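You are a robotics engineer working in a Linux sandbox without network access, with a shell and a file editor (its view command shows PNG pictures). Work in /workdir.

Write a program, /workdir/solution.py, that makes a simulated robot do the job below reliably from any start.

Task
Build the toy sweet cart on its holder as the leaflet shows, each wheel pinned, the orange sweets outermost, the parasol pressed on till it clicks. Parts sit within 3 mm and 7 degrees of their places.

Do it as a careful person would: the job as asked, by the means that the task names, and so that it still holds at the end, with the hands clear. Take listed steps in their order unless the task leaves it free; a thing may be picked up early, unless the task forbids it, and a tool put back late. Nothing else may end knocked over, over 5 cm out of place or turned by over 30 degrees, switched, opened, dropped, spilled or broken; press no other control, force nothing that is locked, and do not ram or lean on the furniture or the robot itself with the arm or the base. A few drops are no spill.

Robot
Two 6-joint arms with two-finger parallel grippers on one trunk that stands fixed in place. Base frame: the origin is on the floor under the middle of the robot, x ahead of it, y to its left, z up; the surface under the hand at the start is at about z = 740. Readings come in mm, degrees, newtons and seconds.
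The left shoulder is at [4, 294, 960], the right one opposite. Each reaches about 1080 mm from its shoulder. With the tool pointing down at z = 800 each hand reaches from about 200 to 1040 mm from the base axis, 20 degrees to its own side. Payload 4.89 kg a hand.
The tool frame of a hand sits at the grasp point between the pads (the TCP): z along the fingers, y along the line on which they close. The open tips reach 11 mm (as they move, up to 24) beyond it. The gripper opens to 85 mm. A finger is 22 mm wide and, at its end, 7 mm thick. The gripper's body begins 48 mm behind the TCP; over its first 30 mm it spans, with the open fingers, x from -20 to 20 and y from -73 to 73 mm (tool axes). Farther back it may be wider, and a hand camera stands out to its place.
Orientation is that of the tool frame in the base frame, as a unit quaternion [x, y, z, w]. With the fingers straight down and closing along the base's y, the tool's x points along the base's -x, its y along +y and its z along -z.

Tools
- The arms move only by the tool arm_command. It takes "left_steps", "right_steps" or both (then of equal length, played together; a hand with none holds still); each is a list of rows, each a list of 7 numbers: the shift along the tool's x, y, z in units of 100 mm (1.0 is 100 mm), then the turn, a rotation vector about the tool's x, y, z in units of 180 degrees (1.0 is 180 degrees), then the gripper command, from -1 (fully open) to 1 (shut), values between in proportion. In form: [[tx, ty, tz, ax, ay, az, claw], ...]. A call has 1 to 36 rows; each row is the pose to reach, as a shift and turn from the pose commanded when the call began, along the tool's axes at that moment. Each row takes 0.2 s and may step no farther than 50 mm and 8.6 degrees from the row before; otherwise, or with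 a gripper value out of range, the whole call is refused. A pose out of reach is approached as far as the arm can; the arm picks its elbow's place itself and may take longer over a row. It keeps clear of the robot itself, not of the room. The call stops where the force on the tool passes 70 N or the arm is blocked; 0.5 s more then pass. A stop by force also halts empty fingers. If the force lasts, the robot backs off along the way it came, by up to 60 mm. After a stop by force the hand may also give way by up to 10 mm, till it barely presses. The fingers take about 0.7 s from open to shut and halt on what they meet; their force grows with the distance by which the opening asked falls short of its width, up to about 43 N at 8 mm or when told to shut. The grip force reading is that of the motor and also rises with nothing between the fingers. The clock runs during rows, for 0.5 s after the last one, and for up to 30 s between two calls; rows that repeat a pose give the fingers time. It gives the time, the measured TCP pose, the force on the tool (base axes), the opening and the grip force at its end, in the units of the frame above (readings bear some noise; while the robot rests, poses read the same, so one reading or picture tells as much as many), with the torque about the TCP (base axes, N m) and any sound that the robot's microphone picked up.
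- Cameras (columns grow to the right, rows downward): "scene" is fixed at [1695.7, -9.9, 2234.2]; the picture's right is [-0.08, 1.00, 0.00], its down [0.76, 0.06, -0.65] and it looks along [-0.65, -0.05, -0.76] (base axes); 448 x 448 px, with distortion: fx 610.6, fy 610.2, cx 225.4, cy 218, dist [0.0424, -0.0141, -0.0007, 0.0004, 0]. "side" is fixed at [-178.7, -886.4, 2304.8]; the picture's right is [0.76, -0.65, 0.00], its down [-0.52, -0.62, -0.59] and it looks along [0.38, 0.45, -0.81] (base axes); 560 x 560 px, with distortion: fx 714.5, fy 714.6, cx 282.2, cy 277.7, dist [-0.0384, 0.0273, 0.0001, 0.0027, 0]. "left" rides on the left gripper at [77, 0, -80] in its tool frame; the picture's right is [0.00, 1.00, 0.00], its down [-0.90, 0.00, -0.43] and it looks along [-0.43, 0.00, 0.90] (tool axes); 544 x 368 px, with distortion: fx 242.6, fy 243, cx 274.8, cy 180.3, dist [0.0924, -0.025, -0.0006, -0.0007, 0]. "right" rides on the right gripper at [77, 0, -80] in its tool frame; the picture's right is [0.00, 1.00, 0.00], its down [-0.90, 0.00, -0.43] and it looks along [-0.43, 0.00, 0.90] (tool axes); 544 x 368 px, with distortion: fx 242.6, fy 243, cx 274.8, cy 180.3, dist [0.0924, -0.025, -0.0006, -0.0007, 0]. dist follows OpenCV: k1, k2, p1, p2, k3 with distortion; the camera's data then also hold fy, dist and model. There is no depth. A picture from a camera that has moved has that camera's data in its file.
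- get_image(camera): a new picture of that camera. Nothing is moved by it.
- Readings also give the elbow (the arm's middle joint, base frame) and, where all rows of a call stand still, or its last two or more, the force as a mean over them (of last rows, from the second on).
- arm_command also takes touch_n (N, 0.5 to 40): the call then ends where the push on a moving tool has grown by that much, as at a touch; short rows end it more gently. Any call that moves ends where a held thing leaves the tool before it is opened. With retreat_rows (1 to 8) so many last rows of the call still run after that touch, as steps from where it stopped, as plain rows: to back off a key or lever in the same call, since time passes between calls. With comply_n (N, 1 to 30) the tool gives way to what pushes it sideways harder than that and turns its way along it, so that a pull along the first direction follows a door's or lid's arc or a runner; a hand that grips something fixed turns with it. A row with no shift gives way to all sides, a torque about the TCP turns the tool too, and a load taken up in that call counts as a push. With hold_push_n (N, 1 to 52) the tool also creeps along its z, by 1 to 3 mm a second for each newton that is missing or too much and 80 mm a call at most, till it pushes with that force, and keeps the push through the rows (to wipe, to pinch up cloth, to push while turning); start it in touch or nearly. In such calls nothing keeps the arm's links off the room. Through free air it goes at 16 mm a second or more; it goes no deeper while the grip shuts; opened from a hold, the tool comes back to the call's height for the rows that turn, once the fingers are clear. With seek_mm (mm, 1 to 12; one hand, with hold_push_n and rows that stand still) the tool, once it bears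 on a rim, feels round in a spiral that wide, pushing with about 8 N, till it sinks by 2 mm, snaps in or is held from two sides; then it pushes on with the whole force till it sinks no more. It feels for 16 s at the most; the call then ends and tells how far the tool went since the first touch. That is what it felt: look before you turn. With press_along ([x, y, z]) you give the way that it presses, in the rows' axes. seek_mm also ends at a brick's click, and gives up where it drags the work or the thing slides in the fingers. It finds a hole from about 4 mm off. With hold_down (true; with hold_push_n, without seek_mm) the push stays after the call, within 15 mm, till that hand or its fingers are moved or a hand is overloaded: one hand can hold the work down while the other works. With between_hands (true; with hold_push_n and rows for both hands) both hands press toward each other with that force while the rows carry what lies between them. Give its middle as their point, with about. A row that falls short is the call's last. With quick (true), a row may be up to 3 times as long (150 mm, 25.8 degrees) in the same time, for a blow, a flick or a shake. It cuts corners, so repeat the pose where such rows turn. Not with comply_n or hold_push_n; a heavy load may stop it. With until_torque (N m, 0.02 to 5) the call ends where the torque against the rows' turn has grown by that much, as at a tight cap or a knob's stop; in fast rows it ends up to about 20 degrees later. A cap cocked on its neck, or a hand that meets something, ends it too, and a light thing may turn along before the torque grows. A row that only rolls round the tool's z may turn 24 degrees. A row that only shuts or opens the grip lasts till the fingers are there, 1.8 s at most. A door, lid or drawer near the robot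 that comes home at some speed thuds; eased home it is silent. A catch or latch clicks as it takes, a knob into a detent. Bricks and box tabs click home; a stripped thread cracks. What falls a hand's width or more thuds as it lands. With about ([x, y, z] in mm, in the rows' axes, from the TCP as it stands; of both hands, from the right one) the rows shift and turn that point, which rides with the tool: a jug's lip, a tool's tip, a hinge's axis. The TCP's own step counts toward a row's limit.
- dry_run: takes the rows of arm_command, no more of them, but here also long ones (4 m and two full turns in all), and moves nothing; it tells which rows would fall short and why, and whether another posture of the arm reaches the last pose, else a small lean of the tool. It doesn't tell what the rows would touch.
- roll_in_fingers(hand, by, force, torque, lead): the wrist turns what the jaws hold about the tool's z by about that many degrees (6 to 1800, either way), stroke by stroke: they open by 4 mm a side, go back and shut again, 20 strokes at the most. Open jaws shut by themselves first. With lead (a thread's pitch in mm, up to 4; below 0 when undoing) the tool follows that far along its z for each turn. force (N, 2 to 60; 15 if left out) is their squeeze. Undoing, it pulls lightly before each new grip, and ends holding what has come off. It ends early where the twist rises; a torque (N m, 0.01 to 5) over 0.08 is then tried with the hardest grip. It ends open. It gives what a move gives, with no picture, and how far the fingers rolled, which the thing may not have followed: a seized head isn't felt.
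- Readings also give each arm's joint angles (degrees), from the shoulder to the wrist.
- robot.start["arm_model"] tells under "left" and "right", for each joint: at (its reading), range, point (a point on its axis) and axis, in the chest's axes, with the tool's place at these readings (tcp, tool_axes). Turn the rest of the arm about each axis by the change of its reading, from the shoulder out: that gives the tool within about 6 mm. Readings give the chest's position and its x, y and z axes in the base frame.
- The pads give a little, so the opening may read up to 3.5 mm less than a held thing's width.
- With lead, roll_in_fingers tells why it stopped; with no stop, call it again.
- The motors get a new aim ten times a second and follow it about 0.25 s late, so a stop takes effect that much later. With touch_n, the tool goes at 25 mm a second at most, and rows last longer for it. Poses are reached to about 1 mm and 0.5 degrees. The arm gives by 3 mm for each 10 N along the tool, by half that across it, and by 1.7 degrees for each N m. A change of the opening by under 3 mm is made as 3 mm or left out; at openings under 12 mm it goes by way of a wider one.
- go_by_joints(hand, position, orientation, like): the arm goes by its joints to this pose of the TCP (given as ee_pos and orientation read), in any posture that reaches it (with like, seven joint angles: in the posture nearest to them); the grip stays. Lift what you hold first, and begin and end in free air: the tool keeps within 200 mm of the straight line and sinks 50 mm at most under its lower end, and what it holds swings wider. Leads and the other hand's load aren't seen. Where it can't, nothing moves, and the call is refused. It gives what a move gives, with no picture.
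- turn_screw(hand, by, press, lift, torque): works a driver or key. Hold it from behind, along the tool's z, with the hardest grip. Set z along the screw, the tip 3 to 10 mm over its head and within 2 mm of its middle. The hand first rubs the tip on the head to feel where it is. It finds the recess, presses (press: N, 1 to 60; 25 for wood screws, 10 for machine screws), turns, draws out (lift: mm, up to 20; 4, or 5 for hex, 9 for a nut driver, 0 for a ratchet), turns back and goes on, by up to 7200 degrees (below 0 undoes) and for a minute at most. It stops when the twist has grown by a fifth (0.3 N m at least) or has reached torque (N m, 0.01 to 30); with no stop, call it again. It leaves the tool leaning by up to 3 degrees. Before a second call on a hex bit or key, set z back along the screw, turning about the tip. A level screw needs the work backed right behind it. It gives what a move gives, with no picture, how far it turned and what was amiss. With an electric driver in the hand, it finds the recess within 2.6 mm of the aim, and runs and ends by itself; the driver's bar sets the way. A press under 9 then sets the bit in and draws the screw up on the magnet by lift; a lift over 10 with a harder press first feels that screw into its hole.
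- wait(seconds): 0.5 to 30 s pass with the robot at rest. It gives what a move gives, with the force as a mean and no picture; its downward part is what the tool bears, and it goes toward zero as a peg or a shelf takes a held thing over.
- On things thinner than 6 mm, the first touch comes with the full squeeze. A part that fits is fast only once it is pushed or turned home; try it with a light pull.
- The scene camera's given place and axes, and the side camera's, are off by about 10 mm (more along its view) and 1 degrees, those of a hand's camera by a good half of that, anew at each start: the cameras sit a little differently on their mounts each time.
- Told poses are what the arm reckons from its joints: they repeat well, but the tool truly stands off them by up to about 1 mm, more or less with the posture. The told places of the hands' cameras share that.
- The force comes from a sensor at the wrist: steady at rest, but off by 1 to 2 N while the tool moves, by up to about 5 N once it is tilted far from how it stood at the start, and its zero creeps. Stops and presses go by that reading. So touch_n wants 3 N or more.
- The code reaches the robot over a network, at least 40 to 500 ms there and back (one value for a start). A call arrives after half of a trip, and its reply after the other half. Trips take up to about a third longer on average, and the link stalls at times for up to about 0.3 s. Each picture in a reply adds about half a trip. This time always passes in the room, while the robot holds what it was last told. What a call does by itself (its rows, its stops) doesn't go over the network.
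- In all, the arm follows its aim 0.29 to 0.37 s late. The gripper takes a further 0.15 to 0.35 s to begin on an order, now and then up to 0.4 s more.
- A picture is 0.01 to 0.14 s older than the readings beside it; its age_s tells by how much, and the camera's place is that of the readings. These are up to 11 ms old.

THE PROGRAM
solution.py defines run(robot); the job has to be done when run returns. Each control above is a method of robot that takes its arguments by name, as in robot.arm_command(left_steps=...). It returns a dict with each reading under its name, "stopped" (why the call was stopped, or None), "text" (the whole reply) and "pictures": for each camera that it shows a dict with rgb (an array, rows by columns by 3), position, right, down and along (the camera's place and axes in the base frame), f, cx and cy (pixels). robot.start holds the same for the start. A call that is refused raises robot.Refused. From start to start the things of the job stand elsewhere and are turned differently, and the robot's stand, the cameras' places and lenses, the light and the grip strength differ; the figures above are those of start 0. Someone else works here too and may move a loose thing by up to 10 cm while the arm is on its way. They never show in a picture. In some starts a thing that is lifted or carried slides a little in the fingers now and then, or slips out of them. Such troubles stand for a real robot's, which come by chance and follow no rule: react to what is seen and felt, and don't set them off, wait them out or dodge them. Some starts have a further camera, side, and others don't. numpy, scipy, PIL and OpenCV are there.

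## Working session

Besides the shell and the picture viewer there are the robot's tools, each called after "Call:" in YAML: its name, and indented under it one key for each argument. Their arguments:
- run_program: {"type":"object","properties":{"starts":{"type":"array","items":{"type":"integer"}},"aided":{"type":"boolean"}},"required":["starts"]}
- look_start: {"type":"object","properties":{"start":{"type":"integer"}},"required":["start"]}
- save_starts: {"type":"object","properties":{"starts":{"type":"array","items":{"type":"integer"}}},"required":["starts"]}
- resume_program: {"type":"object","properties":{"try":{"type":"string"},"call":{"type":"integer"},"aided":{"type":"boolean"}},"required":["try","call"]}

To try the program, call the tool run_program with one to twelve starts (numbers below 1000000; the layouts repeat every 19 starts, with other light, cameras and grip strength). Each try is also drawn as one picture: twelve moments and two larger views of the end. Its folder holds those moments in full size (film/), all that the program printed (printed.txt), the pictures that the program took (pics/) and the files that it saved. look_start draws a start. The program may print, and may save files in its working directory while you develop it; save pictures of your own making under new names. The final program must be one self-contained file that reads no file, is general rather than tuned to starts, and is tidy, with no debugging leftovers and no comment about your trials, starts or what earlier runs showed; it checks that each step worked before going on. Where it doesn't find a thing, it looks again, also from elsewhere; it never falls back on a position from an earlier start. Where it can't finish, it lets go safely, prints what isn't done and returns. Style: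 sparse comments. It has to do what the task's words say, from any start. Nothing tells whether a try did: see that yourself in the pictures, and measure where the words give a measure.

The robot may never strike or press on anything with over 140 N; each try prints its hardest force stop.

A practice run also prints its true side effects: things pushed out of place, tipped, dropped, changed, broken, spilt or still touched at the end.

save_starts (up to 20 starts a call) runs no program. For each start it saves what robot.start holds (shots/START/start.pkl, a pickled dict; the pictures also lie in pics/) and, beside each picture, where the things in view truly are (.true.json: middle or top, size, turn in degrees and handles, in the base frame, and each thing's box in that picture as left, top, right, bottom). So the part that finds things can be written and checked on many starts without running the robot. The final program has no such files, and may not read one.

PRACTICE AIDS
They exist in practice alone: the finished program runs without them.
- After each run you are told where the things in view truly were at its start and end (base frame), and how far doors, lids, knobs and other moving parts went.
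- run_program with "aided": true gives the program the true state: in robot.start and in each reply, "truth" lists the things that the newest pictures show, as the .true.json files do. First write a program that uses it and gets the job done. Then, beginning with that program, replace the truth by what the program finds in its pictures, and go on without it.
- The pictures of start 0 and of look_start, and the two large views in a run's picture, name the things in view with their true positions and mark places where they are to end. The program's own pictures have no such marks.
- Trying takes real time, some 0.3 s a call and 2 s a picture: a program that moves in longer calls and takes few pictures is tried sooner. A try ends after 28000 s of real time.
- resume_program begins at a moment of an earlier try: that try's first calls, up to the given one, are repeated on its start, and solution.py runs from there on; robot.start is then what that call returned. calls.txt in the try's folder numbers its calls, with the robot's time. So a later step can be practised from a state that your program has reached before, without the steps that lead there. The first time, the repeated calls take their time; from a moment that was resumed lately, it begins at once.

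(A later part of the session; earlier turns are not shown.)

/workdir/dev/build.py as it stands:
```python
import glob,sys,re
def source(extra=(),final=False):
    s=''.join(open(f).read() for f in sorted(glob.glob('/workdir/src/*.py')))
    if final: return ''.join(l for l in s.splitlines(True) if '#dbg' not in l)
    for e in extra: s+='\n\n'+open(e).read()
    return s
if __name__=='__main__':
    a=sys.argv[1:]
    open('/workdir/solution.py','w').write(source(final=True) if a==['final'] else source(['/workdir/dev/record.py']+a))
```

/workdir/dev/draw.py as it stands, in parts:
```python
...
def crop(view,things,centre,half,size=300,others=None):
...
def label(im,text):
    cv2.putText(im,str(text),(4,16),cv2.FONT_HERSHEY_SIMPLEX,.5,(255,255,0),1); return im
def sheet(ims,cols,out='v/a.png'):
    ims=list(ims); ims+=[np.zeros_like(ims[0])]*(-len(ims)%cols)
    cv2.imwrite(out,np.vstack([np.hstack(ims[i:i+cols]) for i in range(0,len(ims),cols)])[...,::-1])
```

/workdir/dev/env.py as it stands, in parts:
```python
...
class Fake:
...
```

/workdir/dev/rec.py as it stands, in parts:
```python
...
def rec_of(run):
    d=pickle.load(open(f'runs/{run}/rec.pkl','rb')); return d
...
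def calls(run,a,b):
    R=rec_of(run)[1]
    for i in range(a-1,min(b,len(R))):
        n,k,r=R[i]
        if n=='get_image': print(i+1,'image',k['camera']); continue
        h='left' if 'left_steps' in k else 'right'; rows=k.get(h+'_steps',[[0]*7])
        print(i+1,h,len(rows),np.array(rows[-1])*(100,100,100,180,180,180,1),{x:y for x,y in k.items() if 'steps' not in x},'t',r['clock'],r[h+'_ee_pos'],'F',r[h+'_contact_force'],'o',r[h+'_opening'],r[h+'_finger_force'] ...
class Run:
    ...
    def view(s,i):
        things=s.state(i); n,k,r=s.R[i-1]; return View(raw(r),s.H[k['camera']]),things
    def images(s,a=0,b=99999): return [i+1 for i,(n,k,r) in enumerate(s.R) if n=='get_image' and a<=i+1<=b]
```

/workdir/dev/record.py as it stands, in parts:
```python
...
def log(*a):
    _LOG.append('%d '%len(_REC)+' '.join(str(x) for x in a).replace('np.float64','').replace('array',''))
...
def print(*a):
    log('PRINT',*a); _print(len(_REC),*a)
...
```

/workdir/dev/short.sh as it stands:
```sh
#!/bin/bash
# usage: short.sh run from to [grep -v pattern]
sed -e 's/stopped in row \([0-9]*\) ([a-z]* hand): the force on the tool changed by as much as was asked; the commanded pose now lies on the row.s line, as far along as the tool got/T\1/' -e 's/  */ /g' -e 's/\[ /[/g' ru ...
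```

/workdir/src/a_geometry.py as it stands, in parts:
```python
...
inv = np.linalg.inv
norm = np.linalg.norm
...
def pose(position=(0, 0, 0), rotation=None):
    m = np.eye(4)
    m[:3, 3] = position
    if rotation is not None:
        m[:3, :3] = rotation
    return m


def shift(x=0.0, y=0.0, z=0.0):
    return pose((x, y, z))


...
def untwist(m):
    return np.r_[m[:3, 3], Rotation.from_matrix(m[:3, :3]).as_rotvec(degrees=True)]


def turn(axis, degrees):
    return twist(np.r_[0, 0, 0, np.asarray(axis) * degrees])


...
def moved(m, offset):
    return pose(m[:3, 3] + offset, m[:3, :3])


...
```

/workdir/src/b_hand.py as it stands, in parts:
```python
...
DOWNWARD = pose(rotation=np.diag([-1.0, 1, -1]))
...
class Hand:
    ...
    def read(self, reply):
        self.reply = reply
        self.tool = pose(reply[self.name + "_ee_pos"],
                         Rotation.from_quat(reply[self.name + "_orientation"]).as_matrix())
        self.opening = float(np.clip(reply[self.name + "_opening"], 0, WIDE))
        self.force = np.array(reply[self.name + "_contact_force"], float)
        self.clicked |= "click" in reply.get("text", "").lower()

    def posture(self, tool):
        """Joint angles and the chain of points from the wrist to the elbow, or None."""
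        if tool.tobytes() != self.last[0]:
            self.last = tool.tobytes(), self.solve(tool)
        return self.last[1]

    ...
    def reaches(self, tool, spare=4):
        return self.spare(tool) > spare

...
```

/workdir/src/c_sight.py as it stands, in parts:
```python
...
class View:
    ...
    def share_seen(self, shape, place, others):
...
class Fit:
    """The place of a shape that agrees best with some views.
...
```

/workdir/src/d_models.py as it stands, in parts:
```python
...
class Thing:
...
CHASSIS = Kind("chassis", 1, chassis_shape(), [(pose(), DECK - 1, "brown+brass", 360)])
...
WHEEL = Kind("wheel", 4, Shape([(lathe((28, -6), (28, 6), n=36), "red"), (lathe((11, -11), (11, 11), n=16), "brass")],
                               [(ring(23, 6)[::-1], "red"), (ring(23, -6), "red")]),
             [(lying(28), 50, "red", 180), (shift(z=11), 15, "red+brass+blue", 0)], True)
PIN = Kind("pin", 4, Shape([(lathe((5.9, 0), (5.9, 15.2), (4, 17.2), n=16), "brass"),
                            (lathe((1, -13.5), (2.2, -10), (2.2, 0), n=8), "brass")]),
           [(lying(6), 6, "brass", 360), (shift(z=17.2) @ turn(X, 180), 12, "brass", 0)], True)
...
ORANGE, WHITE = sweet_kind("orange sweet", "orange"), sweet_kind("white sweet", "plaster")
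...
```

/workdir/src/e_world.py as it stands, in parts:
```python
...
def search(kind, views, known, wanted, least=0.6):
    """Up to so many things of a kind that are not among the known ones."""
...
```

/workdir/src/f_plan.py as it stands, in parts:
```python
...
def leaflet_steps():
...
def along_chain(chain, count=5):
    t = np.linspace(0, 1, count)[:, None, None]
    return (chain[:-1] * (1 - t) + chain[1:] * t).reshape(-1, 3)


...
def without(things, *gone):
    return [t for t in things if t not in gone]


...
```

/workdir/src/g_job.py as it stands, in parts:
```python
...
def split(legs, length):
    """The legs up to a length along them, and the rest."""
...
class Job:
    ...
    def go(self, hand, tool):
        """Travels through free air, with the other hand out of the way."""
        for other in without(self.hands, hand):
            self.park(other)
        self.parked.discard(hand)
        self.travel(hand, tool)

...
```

View /workdir/v/a.png

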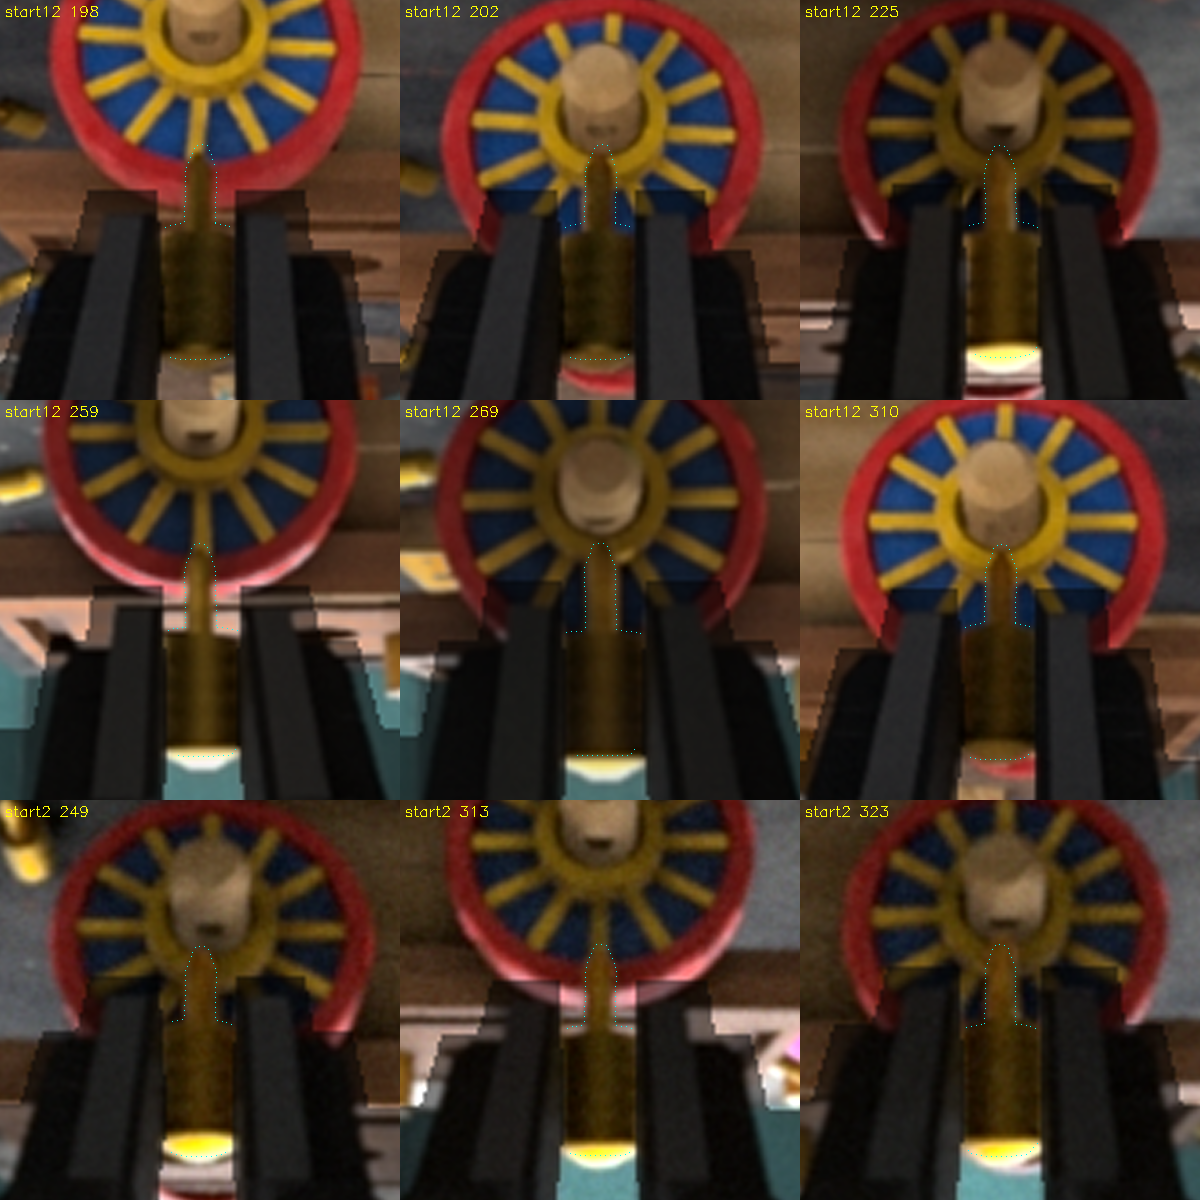

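```bash
cd /workdir; dev/short.sh 008_start17 140 230 " chassis | line | error " | cut -c1-130; dev/short.sh 008_start9 54 600 " chassis | line | slid | load | error |^[a-z ]" | cut -c1-130
```

```text
142 seated [-0.67 0.22 0.5 -0.01 0.58 0. ] 0.83 91
142 MOVE wheel left seat [214. 310. 29.] [-57.97 66.3 55.03] 25 25
147 take [-0.69 -0.93 0.25 -0. -0. 0.75] 0.88 97
150 grip 56.2
154 load [0.04 0.16 0.83 -0.13 -0.9 0.23] 0.59 117
154 slid [-2.33 0.25 3.27 -0.18 0.9 0.2 ] 0.66 117
156 load [0.22 0.14 0.6 -0.14 -1.16 0.2 ] 0.58 116
156 slid [-2.4 0.37 3.33 -0.09 0.84 0.21] 0.59 119
158 load [0.17 0. 0.67 -0.1 -1.01 0.18] 0.61 118
158 slid [-2.33 0.16 3.24 -0.13 0.79 0.19] 0.6 118
160 load [0.27 0.07 0.57 -0.05 -1.08 0.17] 0.63 118
160 slid [-2.43 0.28 3.37 -0.12 0.89 0.22] 0.63 118
161 poke 0 0 None -1.55 [0.4 3.3 -0.4] [0.37 -0.81 -1.55 0.28 0.34 0.06]
164 seated [-0.53 -0. -0.24 -0.44 0.88 0. ] 0.77 93
164 MOVE pin right seat [-182. -21. 6.] [-57.96 85.5 61.04] 45 45
169 take [-0.39 0.69 -0.11 -0.01 -0. 0.53] 0.91 64
172 grip 11.9
176 load [-0.96 -0.09 -0.31 -0.05 1.14 0.06] 0.68 37
176 slid [-9.5 -0.26 10.79 0.05 9.86 -0.01] 0.74 42
178 load [0.67 -0.04 0.78 -0.04 2.1 0.06] 0.5 38
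178 slid [-5.37 -0.17 6.46 -0. 7.71 0.07] 0.67 41
180 load [0.1 0.06 -0.14 -0.01 0.34 0.01] 0.61 41
180 slid [5.64 0.33 -11.85 -0.12 6.96 -0.01] 0.59 40
182 load [0.14 0.01 -0.2 -0.07 0.39 0.11] 0.52 41
182 slid [2.87 0.21 -7.34 -0.03 2.72 -0.05] 0.63 41
184 load [0.07 0.07 -0.19 0.06 0.56 -0.09] 0.53 41
184 slid [4.2 0.22 -7.7 -0.02 -0.38 -0.08] 0.61 41
186 load [0.12 0.05 -0.2 0.02 0.58 -0.04] 0.54 41
186 slid [0.49 0.14 -6.77 -0.08 8.26 0.04] 0.63 39
188 poke 0 0 T5 11.79 [0.5 0.4 1.5] [0.26 -0.07 11.79 -0.38 0.14 0.1 ]
191 poke 1 0 T5 12.09 [0.8 0.4 1.6] [-2.12 0.26 12.09 -0.41 0.11 0.03]
194 poke -1 0 T4 11.96 [0.2 0.1 2.2] [1.08 0.15 11.96 -0.41 0.11 0.03]
197 poke 2 0 T4 11.99 [0.7 0.5 2.5] [-2.62 0.06 11.99 -0.41 0.11 0.03]
200 poke -2 0 T4 11.75 [0.7 0.7 2.4] [2.57 -0.05 11.75 -0.41 0.11 0.03]
203 poke 0 1 T5 11.17 [1.3 0.6 2.5] [-0.23 -1.06 11.17 -0.27 0.11 -0.04]
206 poke 0 -1 T4 11.49 [0.7 0.5 2.6] [-0.24 1.13 11.49 -0.38 0.14 0.1 ]
209 poke 1 1 T5 10.98 [1.2 0.6 2.8] [-1.23 -1.64 10.98 -0.41 0.11 0.03]
212 poke -1 -1 T4 11.66 [1. 0.2 2.7] [0.88 1.15 11.66 -0.41 0.11 0.03]
215 poke 1 -1 T4 11.68 [0.5 0.2 2.4] [-1.32 1.16 11.68 -0.41 0.11 0.03]
218 poke -1 1 T5 10.77 [1.7 1.2 2.5] [0.46 -1.55 10.77 -0.41 0.11 0.03]
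219 PRINT pin: it doesn't go in; trying again
221 PRINT :3, :3].T @ offset), **options)
54 leaflet [((0.83), ([1066.3, 58.9, 874.3]))]
54 bottle [((0.71), ([1063.2, -463.3, 872.6]))]
54 paint box [((0.84), ([1081.1, 603. , 747. ]))]
54 big rack [((1.32), ([775.1, 340.4, 748.4]))]
54 small rack [((1.29), ([615.1, 325.4, 751.6])), ((1.23), ([615. , -164.7, 751.6]))]
54 block [((1.2), ([595.1, -311. , 754.6]))]
54 parasol [((1.09), ([837. , -343.7, 762. ]))]
54 pole [((0.85), ([595.2, -311.9, 808. ]))]
54 wheel [((1.18), ([517. , 133. , 767.9])), ((1.1), ([942.5, -187.6, 767.9])), ((1.03), ([591. , 479.3, 768. ])), ((1.0), ([646.7
54 long board [((1.2), ([896.8, 344.1, 756.3])), ((0.95), ([777.1, 490.8, 756.8]))]
54 short board [((1.07), ([572.1, 139.8, 756.5])), ((1.0), ([847.3, -66.4, 756.3]))]
54 orange sweet [((1.13), ([722.6, -238.8, 761.9])), ((1.12), ([842.3, -116.6, 761.7]))]
54 white sweet [((1.33), ([557.9, -2.1, 761.8])), ((1.23), ([693.6, -123.1, 761.7]))]
54 pin [((1.19), ([643.1, 121.3, 746.4])), ((1.12), ([865.6, 223.6, 746.6])), ((1.12), ([532.6, -169.7, 746.5])), ((1.08), ([803.5
54 MOVE pin right aside [-82. 41. 6.] [-180. 140. 5.8] 53 53
57 take [-0. 0.29 0.47 -0.01 -0.03 0.73] 0.86 67
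60 grip 11.9
69 down [4.11 0.82 0.55 -0.02 -0.06 -24.02] 0.76 67
69 MOVE wheel left seat [-208. 52. 28.] [-57.94 66.29 55.08] 25 25
74 take [0.25 0.22 0.41 0.01 0.01 -0.27] 0.89 97
77 grip 55.4
93 poke 0 0 None -1.53 [-2.2 3.9 -0.4] [-0.54 0.02 -1.53 0.22 0.03 0.08]
96 seated [-0.19 0.3 -0.07 -0.32 0.6 0. ] 0.82 92
96 MOVE wheel right seat [218. -268. 28.] [57.96 -66.4 54.92] 25 25
101 take [0.18 0.52 0.35 0.05 -0.05 0.41] 0.62 121
104 grip 56.1
113 poke 0 0 T21 0.16 [0.8 -0.9 0. ] [-0.71 -0. 0.16 -0.01 -0.06 0.05]
116 seated [0.18 0.02 0.11 0.13 0.46 -0. ] 0.61 92
116 MOVE wheel left seat [-134. 399. 28.] [58.06 66.2 55.05] 25 25
122 take [0.29 -0.23 0.02 0.01 0.14 0.19] 0.9 97
125 grip 55.4
141 poke 0 0 None -1.99 [0.5 2.1 -0.1] [-0.04 -0.95 -1.99 -0.19 -0.03 -0.05]
144 seated [-0.27 -0.11 0.02 -0.21 0.43 0.01] 0.79 93
144 MOVE wheel left seat [-78. 449. 28.] [-58.04 -66.31 54.95] 25 25
148 take [-0.26 -0.49 0.18 0.02 0.03 0.61] 0.9 97
151 grip 55.4
160 poke 0 0 None -0.53 [0. -4.5 -1.8] [0.02 0.53 -0.53 -0.13 -0.08 0.15]
163 seated [-0.32 0.15 -0.07 0.26 -0.78 0.01] 0.82 94
163 MOVE pin left seat [141. 143. 6.] [-57.92 85.48 61.1 ] 45 45
168 take [0.34 -0.12 0.08 0.01 0.01 -0.9 ] 0.87 64
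171 grip 11.9
188 poke 0 0 T10 0.01 [-0.4 1.1 3. ] [-0.3 0.23 0.01 -0.04 0.42 0.06]
191 seated [-0.18 -0.37 -0.88 -1.1 -3.83 0.01] 0.52 45
191 MOVE pin right seat [79. -323. 6.] [57.95 -85.6 60.9 ] 38 52
196 take [0.1 -0.02 0.16 -0. -0.01 0.64] 0.65 55
199 grip 11.9
216 poke 0 0 T5 13.04 [-0.1 -0.7 1.8] [1.84 0.17 13.04 0.01 -0.04 -0.04]
219 poke 1 0 T4 12.27 [0.2 -0.1 2.3] [0.1 0. 12.27 -0.04 0.06 0.06]
222 poke -1 0 T4 11.68 [0. -0.5 2.1] [2.4 0.22 11.68 -0.04 0.06 0.06]
225 poke 2 0 T5 11.97 [-0.3 -0.3 2.2] [-1.31 0.59 11.97 -0.04 0.06 0.06]
228 poke -2 0 T6 8.02 [-0.2 -2.2 1.8] [5.38 0.26 8.02 -0.06 -0.12 -0.02]
230 push 8 T5 2.93 [-0.9 -3.1 2.3] [5.28 0.24 2.93 -0.04 -0.09 0.06]
232 push 12 None 2.17 [-2.7 -3.9 10.3] [5.32 -0.34 2.17 0.06 0.32 0.11]
234 push 18 None -0.83 [-2.9 -2.5 14.2] [6.12 -0.21 -0.83 0.17 0.57 0.16]
237 seated [-0.67 0.31 9.39 3.27 2.15 -0. ] 0.28 45
237 MOVE pin right seat [-192. -250. 6.] [-58.05 -85.52 60.93] 38 52
241 take [-0.34 0.11 0.45 0.01 -0.02 -1.12] 0.85 69
244 grip 11.9
257 poke 0 0 None -2.34 [-0.1 0. 0.4] [0.46 0.02 -2.34 0.07 0.07 0.01]
260 seated [-0.04 -2.01 0.9 6.54 -0.93 0. ] 0.32 44
260 MOVE pin left aside [-174. 141. 6.] [-180. 120. 5.8] 0 0
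265 take [-0.63 -0.22 -0.13 0.01 0.01 1.6 ] 0.9 67
268 grip 11.6
277 down [-0.79 1.11 0.09 -0. 0. 0.18] 0.82 67
277 MOVE pin left seat [-182. 122. 6.] [58.08 85.4 61.07] 52 38
281 take [0.6 -0.53 0.03 0.01 0. -0.6 ] 0.87 62
284 grip 11.9
301 poke 0 0 T10 -0.41 [0.5 0.4 1.5] [-1.02 -0.05 -0.41 0.06 0.07 0.02]
304 seated [0.33 0.04 0.65 0.41 -0.91 0.01] 0.57 44
304 MOVE short board right seat [122. -147. 16.] [-91.98 -0. 71.92] 0 0
309 take [-0.2 -0.32 0.22 0.07 0.01 0.44] 0.71 78
312 grip 9.2
328 poke 0 0 T7 0.21 [0.4 0.1 2.4] [0.9 -0.19 0.21 -0.12 -0.28 0.03]
331 seated [-0.22 0.63 1.26 2.28 -1.99 0.27] 0.59 68
331 MOVE short board left seat [-153. 59. 16.] [92.02 -0.14 71.88] 20 20
335 take [-0. 0.06 0.14 -0. -0.01 -0.07] 0.8 62
338 grip 9.2
355 poke 0 0 None -0.13 [-0.9 -0.5 4.1] [-0.69 -0.18 -0.13 -0.2 -0.12 0.25]
358 seated [0.07 0.21 0.28 0.13 0.3 0.28] 0.9 62
358 MOVE white sweet right seat [-167. -83. 22.] [-29.98 -0.05 73.91] 0 0
362 take [-0.35 0.35 0.47 0.04 -0.08 0. ] 0.91 59
365 grip 28.7
381 poke 0 0 T4 5.01 [-0.4 -0.2 0.8] [0.82 0.02 5.01 -0.13 0.06 -0.06]
384 poke 1 0 T4 6.21 [-0.5 0. 0.9] [1.67 -0.05 6.21 -0.13 0.06 -0.06]
387 poke -1 0 None -0.99 [0.7 0.8 3. ] [-0.01 -0.06 -0.99 -0.01 -0.03 -0.06]
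390 seated [-0.11 0.17 -0.74 0.46 -1. -0.02] 0.9 46
390 MOVE white sweet right seat [-31. -204. 22.] [30.02 -0.09 73.89] 0 0
393 take [0.15 0.57 0.56 0.07 -0.09 0. ] 0.92 59
396 grip 29.7
405 poke 0 0 None -0.83 [-0.8 -0.1 3.9] [0.49 -0.53 -0.83 0.46 -0.14 -0.03]
408 seated [-0.15 -0.2 -1.42 0.31 2.53 -0.01] 0.88 48
408 MOVE orange sweet right seat [117. -197. 22.] [64.02 -0.12 73.89] 0 0
411 take [-0.13 0.31 0.14 -0.12 0.13 -0. ] 0.66 67
414 grip 29.0
425 poke 0 0 None -2.67 [-0.2 0.1 0. ] [0.56 -0.48 -2.67 0.1 0. 0. ]
428 seated [-0.3 -0.12 -0.8 -0.46 -1.93 0. ] 0.53 51
428 MOVE orange sweet right seat [-2. -319. 22.] [-63.98 -0.02 73.91] 0 0
431 take [-0.22 0.18 0.12 -0. 0.1 0. ] 0.71 68
434 grip 30.0
450 poke 0 0 None -2.05 [-0.4 0.5 1.7] [1.05 -0.1 -2.05 -0.07 0.23 0.04]
453 seated [0.34 0.43 -1.8 0.92 0.68 -0. ] 0.48 56
453 MOVE long board left seat [172. 264. 16.] [0.04 36.93 71.94] 0 0
457 take [0.08 -0.14 0.03 0. 0.16 -0.14] 0.81 139
460 grip 9.2
476 poke 0 0 T3 7.9 [-0.9 -0.4 1.4] [0.67 -1.16 7.9 -0.05 -0.24 -0.22]
479 poke 1 0 T4 9.1 [0.9 0.1 0.3] [2.26 -1.18 9.1 0.06 -0.7 -0.22]
482 poke -1 0 T5 2.01 [-0.6 -0.2 1.7] [-0.44 -0.53 2.01 0.29 -0.24 -0.22]
484 push 8 T4 1.91 [-0.2 -0.1 1.5] [-0.24 -0.33 1.91 0.29 -0.24 -0.22]
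486 push 12 None 1.81 [-2. 0.7 10.8] [-0.14 -0.33 1.81 0.29 -0.24 -0.22]
488 push 18 None 1.7 [-2.1 0.5 22.9] [0.24 -0.43 1.7 0.29 -0.36 -0.22]
491 seated [-0.16 -0.36 1.27 -1.49 1.05 0.02] 0.73 131
491 MOVE long board left seat [52. 410. 17.] [-0.01 -37.07 71.86] 0 0
494 take [-0.11 -0.32 -0.01 -0.1 0.05 -0.13] 0.89 137
497 grip 8.9
513 poke 0 0 T7 0.69 [0.2 -0.5 1.5] [0.05 -0.71 0.69 -0.11 0.16 -0.02]
516 seated [-0.09 -0.09 0.89 -0.58 0.47 -0.08] 0.72 125
516 MOVE pole right seat [-130. -392. 68.] [0.02 -0.07 72. ] 0 0
520 take [0.87 0.17 -0.02 -0.02 0.06 0. ] 0.55 31
523 grip 11.9
540 poke 0 0 None -1.36 [-0.7 0.1 3.7] [1.35 0.07 -1.36 0. -0.62 0.06]
543 seated [-0.1 -0.1 1.24 0.01 -0.98 0.01] 0.63 32
543 MOVE parasol right seat [112. -424. 22.] [0.04 -0.18 184. ] 0 0
546 take [0.09 0.56 0.29 -0.08 -0.05 0. ] 0.59 114
549 grip 15.5
562 poke 0 0 None -3.48 [0.9 0.3 -0.1] [0.24 -0.26 -3.48 -0.28 -0.43 -0.05]
563 press clock: 921.8
564 press clock: 924.9
564 PRINT elf.tool[:3, :3].T @ offset), **options)
```

```bash
cd /workdir; export OMP_NUM_THREADS=1 OPENBLAS_NUM_THREADS=1; python3 - <<'E'
exec(open('/workdir/dev/rec.py').read())
calls('008_start12',555,557);calls('008_start12',572,576); calls('008_start9',547,549); calls('008_start9',561,565)
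for run,i in (('008_start2',277),('008_start9',70)):
    r=Run(run); n,k,rep=r.R[i-1]; h=r.H['left' if 'left_steps' in k else 'right']; h.read(rep); print(h.name,h.base,h.upper,h.fore,h.offset,h.wrist,h.length); print(h.posture(h.tool)); print([k for k in rep if 'reach' in k],[rep[k] for k in rep if 'reach' in k])
E
grep -rl dry_run ex dev | head; grep -rh -i -A3 "dry" runs/00[1-7]*/printed.txt | head -20
```

```text
555 right 8 [-0.14 -0.94 61.16 -0.11 -0.42  0.05  0.27] {'touch_n': 7} t 933.1 [950.5, -363.9, 791.0] F [0.0, -0.4, 0.5] o 30.8 0.0  []
556 right 2 [ 0.43  0.1  -0.09  0.13 -0.05  0.06  0.27] {'touch_n': 5} t 934.2 [950.4, -364.0, 791.1] F [-0.2, 0.0, 0.6] o 30.8 0.0  []
557 right 2 [0. 0. 0. 0. 0. 0. 1.] {} t 935.8 [950.4, -363.9, 791.0] F [0.0, 0.1, 0.6] o 15.5 30.4  []
572 right 2 [-0.52  0.02 -0.12  0.13 -0.06  0.    1.  ] {'touch_n': 5} t 952.9 [727.0, -20.6, 985.3] F [-0.3, -0.1, -0.3] o 15.5 30.9  []
573 right 7 [ 0.08  0.16 14.9   0.    0.    0.    1.  ] {'touch_n': 5} t 955.0 [727.2, -20.6, 970.5] F [0.3, 0.1, -0.2] o 15.5 30.5  []
574 right 13 [ 0.12  0.24 22.    0.    0.    0.    1.  ] {'touch_n': 20} t 957.6 [727.2, -20.5, 966.3] F [0.1, -0.2, 1.2] o 15.5 30.9 stopped in row 10 (right hand): the force on the tool change ['heard: snap']
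575 right 13 [ 0.14  0.02 22.    0.    0.    0.    1.  ] {'touch_n': 35} t 961.0 [727.2, -20.0, 961.4] F [-0.5, -0.5, 30.6] o 15.5 30.7  []
547 right 8 [ 0.11 -0.07 62.1  -0.17  0.07 -0.39  0.27] {'touch_n': 7} t 898.8 [837.4, -343.9, 791.1] F [-0.4, 0.2, 0.9] o 31.7 0.1  []
548 right 2 [ 0.75 -0.32 -0.18  0.2   0.3   0.13  0.27] {'touch_n': 5} t 899.9 [836.9, -342.7, 791.3] F [0.6, 0.3, 0.3] o 31.7 0.0  []
549 right 2 [0. 0. 0. 0. 0. 0. 1.] {} t 901.6 [836.9, -342.7, 791.4] F [0.2, 0.5, 1.1] o 15.5 34.8  []
561 image right
562 right 8 [-0.05  0.06 15.24  0.    0.    0.    1.  ] {'touch_n': 5} t 919.3 [724.9, 81.5, 970.3] F [0.6, 0.1, -0.1] o 15.5 34.3  []
563 right 13 [-0.06  0.1  22.    0.    0.    0.    1.  ] {'touch_n': 20} t 921.8 [725.7, 81.1, 967.1] F [0.0, 0.2, 1.7] o 15.5 34.5 stopped in row 10 (right hand): the force on the tool change ['heard: snap']
564 right 12 [-0.09 -0.16 22.    0.    0.    0.    1.  ] {'touch_n': 35} t 924.9 [726.0, 81.5, 962.1] F [-0.7, 0.1, 30.1] o 15.8 34.6  []
left [ 60.  419.9 959.8] 424.9676531321533 392.04200432395925 -133.99674 99.98436000000002 242.03603999999999
(array([  43.85,   46.69,  139.62,  229.69,  122.01, -150.95]), array([[ 254.77,   87.37,  896.38],
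       [ 211.48,   88.54,  930.28],
       [ 159.07,  138.89,  861.62],
       [ 251.9 ,  235.52,  861.62],
       [ 283.  ,  205.64, 1251.28]]))
['left hand out of reach, approached as far as the arm can'] ["row 5 (row 5: the arm would meet the robot's body; short by 8.0 mm and 0.0 degrees)"]
right [  59.8 -420.2  959.8] 424.9730055224515 391.95994787698197 133.95251999999996 99.96808 241.96767999999997
(array([ 61.08,  59.29,  69.11, 136.22, 142.96, -99.57]), array([[ 356.26,  302.66,  914.08],
       [ 315.66,  319.95,  946.9 ],
       [ 267.76,  233.26,  933.31],
       [ 385.01,  168.48,  933.31],
       [ 236.49, -100.37, 1176.8 ]]))
['right hand out of reach, approached as far as the arm can'] ['row 1 (row 1: the arm would meet the other arm; short by 16.0 mm and 0.0 degrees)']
```

View /workdir/runs/008_start9/film.png

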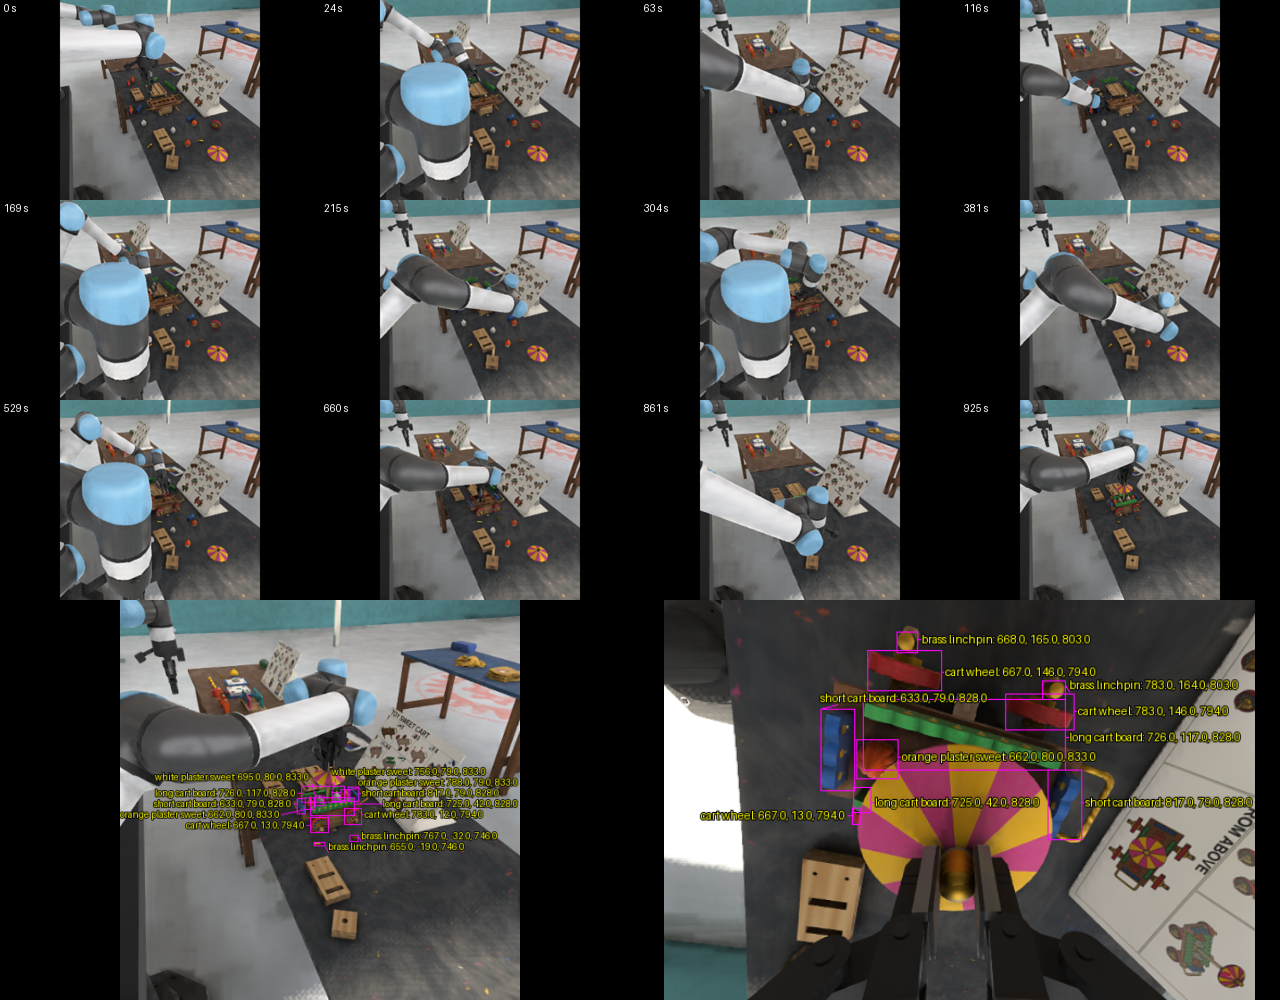

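```bash
cd /workdir; cat > ex/dry.py <<'E'
def _run(robot):
    job=Job(robot); rng=np.random.default_rng(0); out=[]
    for hand in job.hands:
        job.go(hand, shift(520,200*hand.side,1000)@DOWNWARD)
        n=0
        while n<420:
            t=shift(rng.uniform(300,600),hand.side*rng.uniform(-420,500),rng.uniform(750,950))@turn(Z,rng.uniform(-130,130))@turn(Y,-rng.uniform(0,68))@turn(Z,rng.choice([0,180]))@DOWNWARD
            if not hand.reaches(t) or hand.posture(t)[1][:,0].min()>360: continue
            top=moved(t,(1050-t[2,3])*Z)
            line=hand.line(hand.tool,top)
            if line is None or not hand.line(top,t): continue
            n+=1
            ps=line[::-1][::5][::-1]+[t]
            rows=[[*map(float,untwist(inv(hand.tool)@p)/(100,100,100,180,180,180)),0] for p in ps]
            try: r=robot.dry_run(**{hand.name+'_steps':rows})
            except robot.Refused as e: r={'text':'REF '+str(e)}
            out.append((hand.name,t,len(rows),{k:v for k,v in r.items() if k!='pictures'}))
    _pk.dump(out,open('dry.pkl','wb'))
    # grip forces
    hand=job.hands[0]
E
python3 dev/build.py ex/dry.py
```

```text
(no output)
```

Call:
run_program:
  starts: [3]

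```text
start 3: the program ran to its end; ended at 106 s after 844 calls; force stops 0; side effects: none; picture: runs/009_start3/film.png
truly, at the start (base frame, mm): cart wheel middle [528.0, 251.0, 768.0], turned 35.0 degrees; brass linchpin middle [586.0, 237.0, 746.0], turned -109.0 degrees; cart wheel middle [664.0, 222.0, 768.0], turned 161.0 degrees; brass linchpin middle [649.0, 470.0, 746.0], turned -144.0 degrees; cart wheel middle [565.0, -20.0, 768.0], turned 13.0 degrees; brass linchpin middle [754.0, 170.0, 746.0], turned 80.0 degrees; cart wheel middle [572.0, 174.0, 768.0], turned -176.0 degrees; brass linchpin middle [763.0, -94.0, 746.0], turned -121.0 degrees; long cart board middle [816.0, 149.0, 756.0], turned -98.0 degrees; long cart board middle [900.0, 333.0, 756.0], turned 97.0 degrees; short cart board middle [536.0, 320.0, 756.0], turned 38.0 degrees; short cart board middle [753.0, 479.0, 756.0], turned 71.0 degrees; orange plaster sweet middle [728.0, -305.0, 761.0], turned -127.0 degrees; white plaster sweet middle [614.0, -350.0, 761.0], turned 124.0 degrees; white plaster sweet middle [549.0, 52.0, 761.0], turned 92.0 degrees; orange plaster sweet middle [920.0, 90.0, 761.0], turned 121.0 degrees
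truly, at the end (base frame, mm): cart wheel middle [528.0, 251.0, 768.0], turned 35.0 degrees; brass linchpin middle [586.0, 237.0, 746.0], turned -109.0 degrees; cart wheel middle [664.0, 222.0, 768.0], turned 161.0 degrees; brass linchpin middle [649.0, 470.0, 746.0], turned -144.0 degrees; cart wheel middle [565.0, -20.0, 768.0], turned 13.0 degrees; brass linchpin middle [754.0, 170.0, 746.0], turned 80.0 degrees; cart wheel middle [572.0, 174.0, 768.0], turned -176.0 degrees; brass linchpin middle [763.0, -94.0, 746.0], turned -121.0 degrees; long cart board middle [816.0, 149.0, 756.0], turned -98.0 degrees; long cart board middle [900.0, 333.0, 756.0], turned 97.0 degrees; short cart board middle [536.0, 320.0, 756.0], turned 38.0 degrees; short cart board middle [753.0, 479.0, 756.0], turned 71.0 degrees; orange plaster sweet middle [728.0, -305.0, 761.0], turned -127.0 degrees; white plaster sweet middle [614.0, -350.0, 761.0], turned 124.0 degrees; white plaster sweet middle [549.0, 52.0, 761.0], turned 92.0 degrees; orange plaster sweet middle [920.0, 90.0, 761.0], turned 121.0 degrees
real 230 cpu 5
```

```bash
cd /workdir; export OMP_NUM_THREADS=1 OPENBLAS_NUM_THREADS=1; python3 - <<'E'
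exec(open('/workdir/dev/rec.py').read())
import re,collections
D=pickle.load(open('runs/009_start3/dry.pkl','rb'))
c=collections.Counter(re.sub(r'[\d.]+','N',d[3]['text'])[:330] for d in D)
for k,v in c.most_common(9): print(v,repr(k))
print(D[0][3]); print([d[3] for d in D if 'body' in d[3]['text']][0])
S,R=rec_of('009_start3'); H={k:Hand(Fake(S),k) for k in('left','right')}
rows=[]
for n,t,k,r in D:
    h=H[n]; ch=h.posture(t)[1]*(1,h.side,1)
    why='body' if 'body' in r['text'] else 'other' if 'other arm' in r['text'] else 'self' if 'short' in r['text'] and 'would fall' in r['text'] else 'ok'
    rows.append((why,ch,h.posture(t)[0],r['text']))
pickle.dump(rows,open('data/dry.pkl','wb'))
E
```

```text
775 'every row is in reach'
13 'right hand would fall short: row N, N (row N: joint N at its end (N is at the shoulder); short by N mm and N degrees; another posture of the arm reaches the last pose)'
12 'left hand would fall short: row N, N (row N: joint N at its end (N is at the shoulder); short by N mm and N degrees; another posture of the arm reaches the last pose)'
5 'right hand would fall short: row N (row N: the arm would meet the other arm; short by N mm and N degrees; another posture of the arm reaches the last pose)'
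3 'left hand would fall short: row N (row N: the arm would meet the other arm; short by N mm and N degrees; no clear posture reaches the last pose from here; it does with the tool turned by [-N, N, -N] degrees about the base axes)'
3 'left hand would fall short: row N, N, N (row N: joint N at its end (N is at the shoulder); short by N mm and N degrees; another posture of the arm reaches the last pose)'
3 'left hand would fall short: row N, N (row N: the arm would meet the other arm; short by N mm and N degrees; no clear posture reaches the last pose from here)'
2 'left hand would fall short: row N, N (row N: the arm would meet the other arm; short by N mm and N degrees; no clear posture reaches the last pose from here; it does with the tool turned by [-N, -N, -N] degrees about the base axes)'
2 "left hand would fall short: row N (row N: the arm would meet the robot's body; short by N mm and N degrees; no clear posture reaches the last pose from here; it does with the tool turned by [-N, N, -N] degrees about the base axes)"
{'stopped': None, 'text': 'every row is in reach', 'every row is in reach': ''}
{'stopped': None, 'text': "left hand would fall short: row 3 (row 3: the arm would meet the robot's body; short by 33.0 mm and 0.0 degrees; no clear posture reaches the last pose from here; it does with the tool turned by [-6.0, 2.0, -14.0] degrees about the base axes)", 'left hand would fall short': "row 3 (row 3: the arm would meet the robot's body; short by 33.0 mm and 0.0 degrees; no clear posture reaches the last pose from here; it does with the tool turned by [-6.0, 2.0, -14.0] degrees about the base axes)"}
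```

```bash
cd /workdir; export OMP_NUM_THREADS=1 OPENBLAS_NUM_THREADS=1; python3 - <<'E'
exec(open('/workdir/dev/rec.py').read())
import re
rows=pickle.load(open('data/dry.pkl','rb'))
def seg(p,a,b):
    a,b=np.array(a,float),np.array(b,float); t=np.clip((p-a)@(b-a)/((b-a)@(b-a)),0,1); return norm(p-a-t[:,None]*(b-a),axis=1).min()
def feats(ch):
    p=along_chain(ch); plate=norm(np.maximum(np.c_[p[:,0]-160,p[:,2]-800],0),axis=1).min()
    return plate, seg(p,(60,-420,960),(207,-309,960)), seg(p,(60,420,800),(60,420,960)), p[:,0].min()
for why,ch,q,text in rows:
    if why in('body','other'): print(why,np.round(feats(ch)),ch[1].round(),ch[2].round(),ch[3].round(),re.search(r'short by [\d.]+',text).group())
ok=np.array([feats(ch) for why,ch,q,text in rows if text.startswith('every')]); print(np.sort(ok,0)[:12].T.round())
for why,ch,q,text in [r for r in rows if r[0]=='self'][:12]: print(q.round(),text[27:130])
E
```

```text
other [186.  40. 425. 192.] [ 231. -362.  999.] [ 194. -269. 1000.] [ 318. -219. 1000.] short by 220.0
other [188. 103. 424. 110.] [ 142. -226. 1013.] [ 110. -132. 1008.] [ 236.  -88. 1008.] short by 55.0
body [ 33. 194. 414. 183.] [ 209. -118.  909.] [183. -73. 824.] [300.  -7. 824.] short by 33.0
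other [263. 109. 425. 180.] [ 247. -283. 1058.] [ 207. -198. 1094.] [ 328. -141. 1094.] short by 31.0
other [143.  39. 425. 155.] [ 181. -402.  971.] [ 155. -318. 1018.] [ 282. -278. 1018.] short by 114.0
other [133.  74. 425. 183.] [ 225. -237.  953.] [ 183. -149.  931.] [304. -92. 931.] short by 176.0
other [185.  56. 425. 189.] [ 220. -324. 1038.] [ 189. -246.  983.] [ 313. -195.  983.] short by 15.0
body [ 95. 645. 158. 213.] [311. 346. 953.] [246. 329. 879.] [213. 459. 879.] short by 5.0
other [262. 122. 425. 185.] [ 231. -312. 1117.] [ 199. -237. 1059.] [ 322. -184. 1059.] short by 83.0
other [ 59.  39. 425. 176.] [ 196. -410.  846.] [ 176. -350.  924.] [ 303. -307.  924.] short by 288.0
other [193.  47. 425. 128.] [ 150. -395. 1015.] [ 128. -316. 1073.] [ 257. -280. 1073.] short by 110.0
other [ 66.  47. 425.  97.] [ 120. -435.  898.] [  97. -339.  913.] [ 228. -309.  913.] short by 17.0
other [268. 113. 425. 158.] [ 188. -343. 1109.] [ 158. -257. 1068.] [ 284. -212. 1068.] short by 52.0
body [193. 193. 425. 283.] [ 397. -276.  883.] [ 339. -196.  873.] [ 447. -117.  873.] short by 6.0
body [ 54. 453. 188. 114.] [177. 141. 909.] [114. 196. 854.] [202. 297. 854.] short by 4.0
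other [168.  56. 425. 143.] [ 179. -260.  992.] [ 143. -168.  977.] [ 268. -120.  977.] short by 36.0
other [113. 142. 425. 260.] [ 300. -194.  919.] [ 263. -137.  846.] [375. -64. 846.] short by 218.0
body [ 31. 235. 389.  74.] [ 103. -109.  879.] [ 74. -26. 831.] [200.  18. 831.] short by 29.0
body [ 45. 215. 409. 192.] [219. -98. 917.] [192. -54. 831.] [307.  15. 831.] short by 23.0
other [247. 101. 425. 183.] [ 221. -398. 1060.] [ 190. -316. 1108.] [ 316. -270. 1108.] short by 73.0
body [290. 168. 425. 270.] [ 417. -348. 1025.] [ 362. -266. 1009.] [ 473. -191. 1009.] short by 143.0
other [181.  52. 425. 213.] [ 267. -332. 1016.] [ 230. -253.  967.] [ 351. -196.  967.] short by 114.0
other [224.  92. 425. 206.] [ 269. -391. 1010.] [ 232. -308. 1053.] [ 355. -255. 1053.] short by 46.0
body [ 92. 158. 408. 136.] [ 173. -156.  938.] [136. -75. 892.] [258. -20. 892.] short by 21.0
body [ 60. 181. 405. 118.] [ 151. -143.  913.] [118. -65. 860.] [242. -13. 860.] short by 36.0
other [195.  86. 425. 197.] [ 270. -260.  993.] [ 234. -193. 1059.] [ 353. -130. 1059.] short by 33.0
other [321. 165. 425. 178.] [ 226. -362. 1156.] [ 192. -275. 1121.] [ 316. -226. 1121.] short by 9.0
other [308. 235. 412. 122.] [ 209. -138. 1148.] [ 161.  -50. 1154.] [ 279.   13. 1154.] short by 5.0
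body [316. 599. 338. 236.] [ 498.  247. 1036.] [406. 255. 999.] [417. 388. 999.] short by 19.0
other [226. 173. 425. 229.] [ 329. -157. 1054.] [282. -94. 991.] [389. -14. 991.] short by 66.0
other [275. 143. 425. 222.] [ 327. -291. 1089.] [ 280. -212. 1047.] [ 396. -144. 1047.] short by 51.0
other [176. 137. 425. 241.] [ 323. -219.  973.] [ 272. -141.  936.] [383. -67. 936.] short by 198.0
other [173.  36. 425. 188.] [ 230. -336.  985.] [ 195. -254. 1031.] [ 319. -202. 1031.] short by 31.0
body [131. 557. 143. 198.] [292. 277. 960.] [198. 280. 925.] [203. 414. 925.] short by 82.0
other [265. 142. 425. 211.] [ 322. -222. 1068.] [ 269. -141. 1042.] [ 381.  -68. 1042.] short by 141.0
[[  62.   64.   67.   70.   87.   90.   93.  108.  108.  112.  114.  118.]
 [  78.   81.  103.  107.  110.  111.  112.  113.  115.  118.  120.  122.]
 [ 153.  154.  157.  158.  158.  160.  161.  162.  162.  163.  168.  169.]
 [-172. -165. -154. -134. -131. -126. -119. -103.  -99.  -94.  -90.  -71.]]
[  56.   37.   89.  147.   98. -161.]  row 5, 6, 7 (row 5: joint 6 at its end (1 is at the shoulder); short by 14.0 mm and 50.0 degrees; anot
[-23. -23. 153. 155.  84. 167.]  row 6, 7 (row 6: joint 6 at its end (1 is at the shoulder); short by 4.0 mm and 14.0 degrees; another 
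[  65.   44.  119.  186.  125. -127.]  row 5, 6 (row 5: joint 6 at its end (1 is at the shoulder); short by 13.0 mm and 49.0 degrees; another
[  48.   28.  115.  144.   90. -163.]  row 6, 7 (row 6: joint 6 at its end (1 is at the shoulder); short by 6.0 mm and 20.0 degrees; another 
[  58.   40.  103.  194.  123. -156.]  row 6, 7 (row 6: joint 6 at its end (1 is at the shoulder); short by 7.0 mm and 27.0 degrees; another 
[  60.   47.   86.  171.  107. -160.]  row 5, 6, 7 (row 5: joint 6 at its end (1 is at the shoulder); short by 15.0 mm and 51.0 degrees; anot
[  60.   52.   58.  111.   90. -169.]  row 6, 7, 8 (row 6: joint 6 at its end (1 is at the shoulder); short by 14.0 mm and 43.0 degrees; anot
[  39.   50.  137.  236.  112. -162.]  row 6, 7 (row 6: joint 6 at its end (1 is at the shoulder); short by 3.0 mm and 20.0 degrees; no clear
[  62.   50.   78.  141.  100. -142.]  row 6, 7 (row 6: joint 6 at its end (1 is at the shoulder); short by 13.0 mm and 40.0 degrees; another
[  26.   19.  141.  176.   94. -165.]  row 5, 6 (row 5: joint 6 at its end (1 is at the shoulder); short by 4.0 mm and 17.0 degrees; another 
[  51.   15.  121.  152.  109. -133.]  row 5, 6 (row 5: joint 6 at its end (1 is at the shoulder); short by 9.0 mm and 46.0 degrees; another 
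[  55.   54.   48.  106.   94. -140.]  row 6, 7 (row 6: joint 6 at its end (1 is at the shoulder); short by 14.0 mm and 44.0 degrees; another
```

```bash
cd /workdir; export OMP_NUM_THREADS=1 OPENBLAS_NUM_THREADS=1; python3 - <<'E'
exec(open('/workdir/dev/rec.py').read())
seats=sum(leaflet_steps(),[])
for s in seats:
    if s.kind in (ORANGE,WHITE): s.place[2,3]=72
    if s.kind is WHEEL: s.place[2,3]=54
res={}
ims=[]
for run,absent in (('008_start12',[5]),('008_start9',[4,6]),('008_start2',[4,7])):
    r=Run(run); log_=open(f'runs/{run}/log.txt').read().split('\n')
    seated=[int(l.split()[0]) for l in log_ if ' seated ' in l]
    for i in r.images(55)[::1]:
        if i not in seated and i%4: continue
        v,th=r.view(i); ch=th[0]
        f=Fit(CHASSIS.shape, ch.place, [v], (1, 1, 0.8, 0.2, 0.2, 0.25), (3, 2, 1.5), frame=pose(v.tool[:3, 3]), others=th[1:])
        C=f.place if f.score>.4 else ch.place
        for k,s in enumerate(seats):
            me=[t for t in th if t.seat==k]; oth=without(th,*me)
            if v.hand.held is not None and v.hand.held.kind is s.kind: continue
            P=C@s.place
            if norm(P[:3,3]-v.pose[:3,3])>300 or v.share_seen(s.kind.shape,P,oth)<.5: continue
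            f=Fit(s.kind.shape,P,[v],(.6,.6,.8,1.5,1.5,.3),(2,1.5),P,oth)
            if f.seen<15: continue
            pres=bool(me) and k not in absent
            res.setdefault((s.kind.name,pres),[]).append(f.score)
            if s.kind is PIN and i in seated and (pres and f.score<.45 or not pres and f.score>.25): ims.append(label(crop(v,[Thing(PIN,f.place)],P[:3,3],25,200,others=oth),f'{pres} {f.score:.2f} {f.seen}'))
for k in sorted(res): print(k,len(res[k]),np.percentile(res[k],[0,5,25,50,75,95,100]))
sheet(ims[:30],6)
E
```

```text
('long board', False) 100 [0.   0.   0.   0.   0.   0.03 0.09]
('long board', True) 22 [0.57 0.59 0.65 0.71 0.76 0.85 0.9 ]
('orange sweet', False) 96 [0.   0.   0.   0.01 0.05 0.15 0.22]
('orange sweet', True) 33 [0.28 0.39 0.47 0.56 0.63 0.71 0.74]
('parasol', False) 11 [0.   0.01 0.04 0.09 0.12 0.14 0.16]
('pin', False) 112 [0.   0.   0.   0.   0.02 0.17 0.23]
('pin', True) 92 [0.21 0.36 0.51 0.67 0.74 0.8  0.86]
('pole', False) 22 [0.07 0.07 0.09 0.1  0.11 0.15 0.16]
('pole', True) 2 [0.57 0.58 0.59 0.61 0.63 0.64 0.65]
('short board', False) 35 [0.   0.   0.   0.   0.   0.04 0.05]
('short board', True) 48 [0.28 0.34 0.53 0.61 0.71 0.84 0.88]
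('wheel', False) 7 [0. 0. 0. 0. 0. 0. 0.]
('wheel', True) 193 [0.4  0.48 0.58 0.7  0.8  0.85 0.91]
('white sweet', False) 87 [0.   0.   0.   0.   0.   0.16 0.2 ]
('white sweet', True) 47 [0.53 0.56 0.71 0.79 0.86 0.89 0.91]
```

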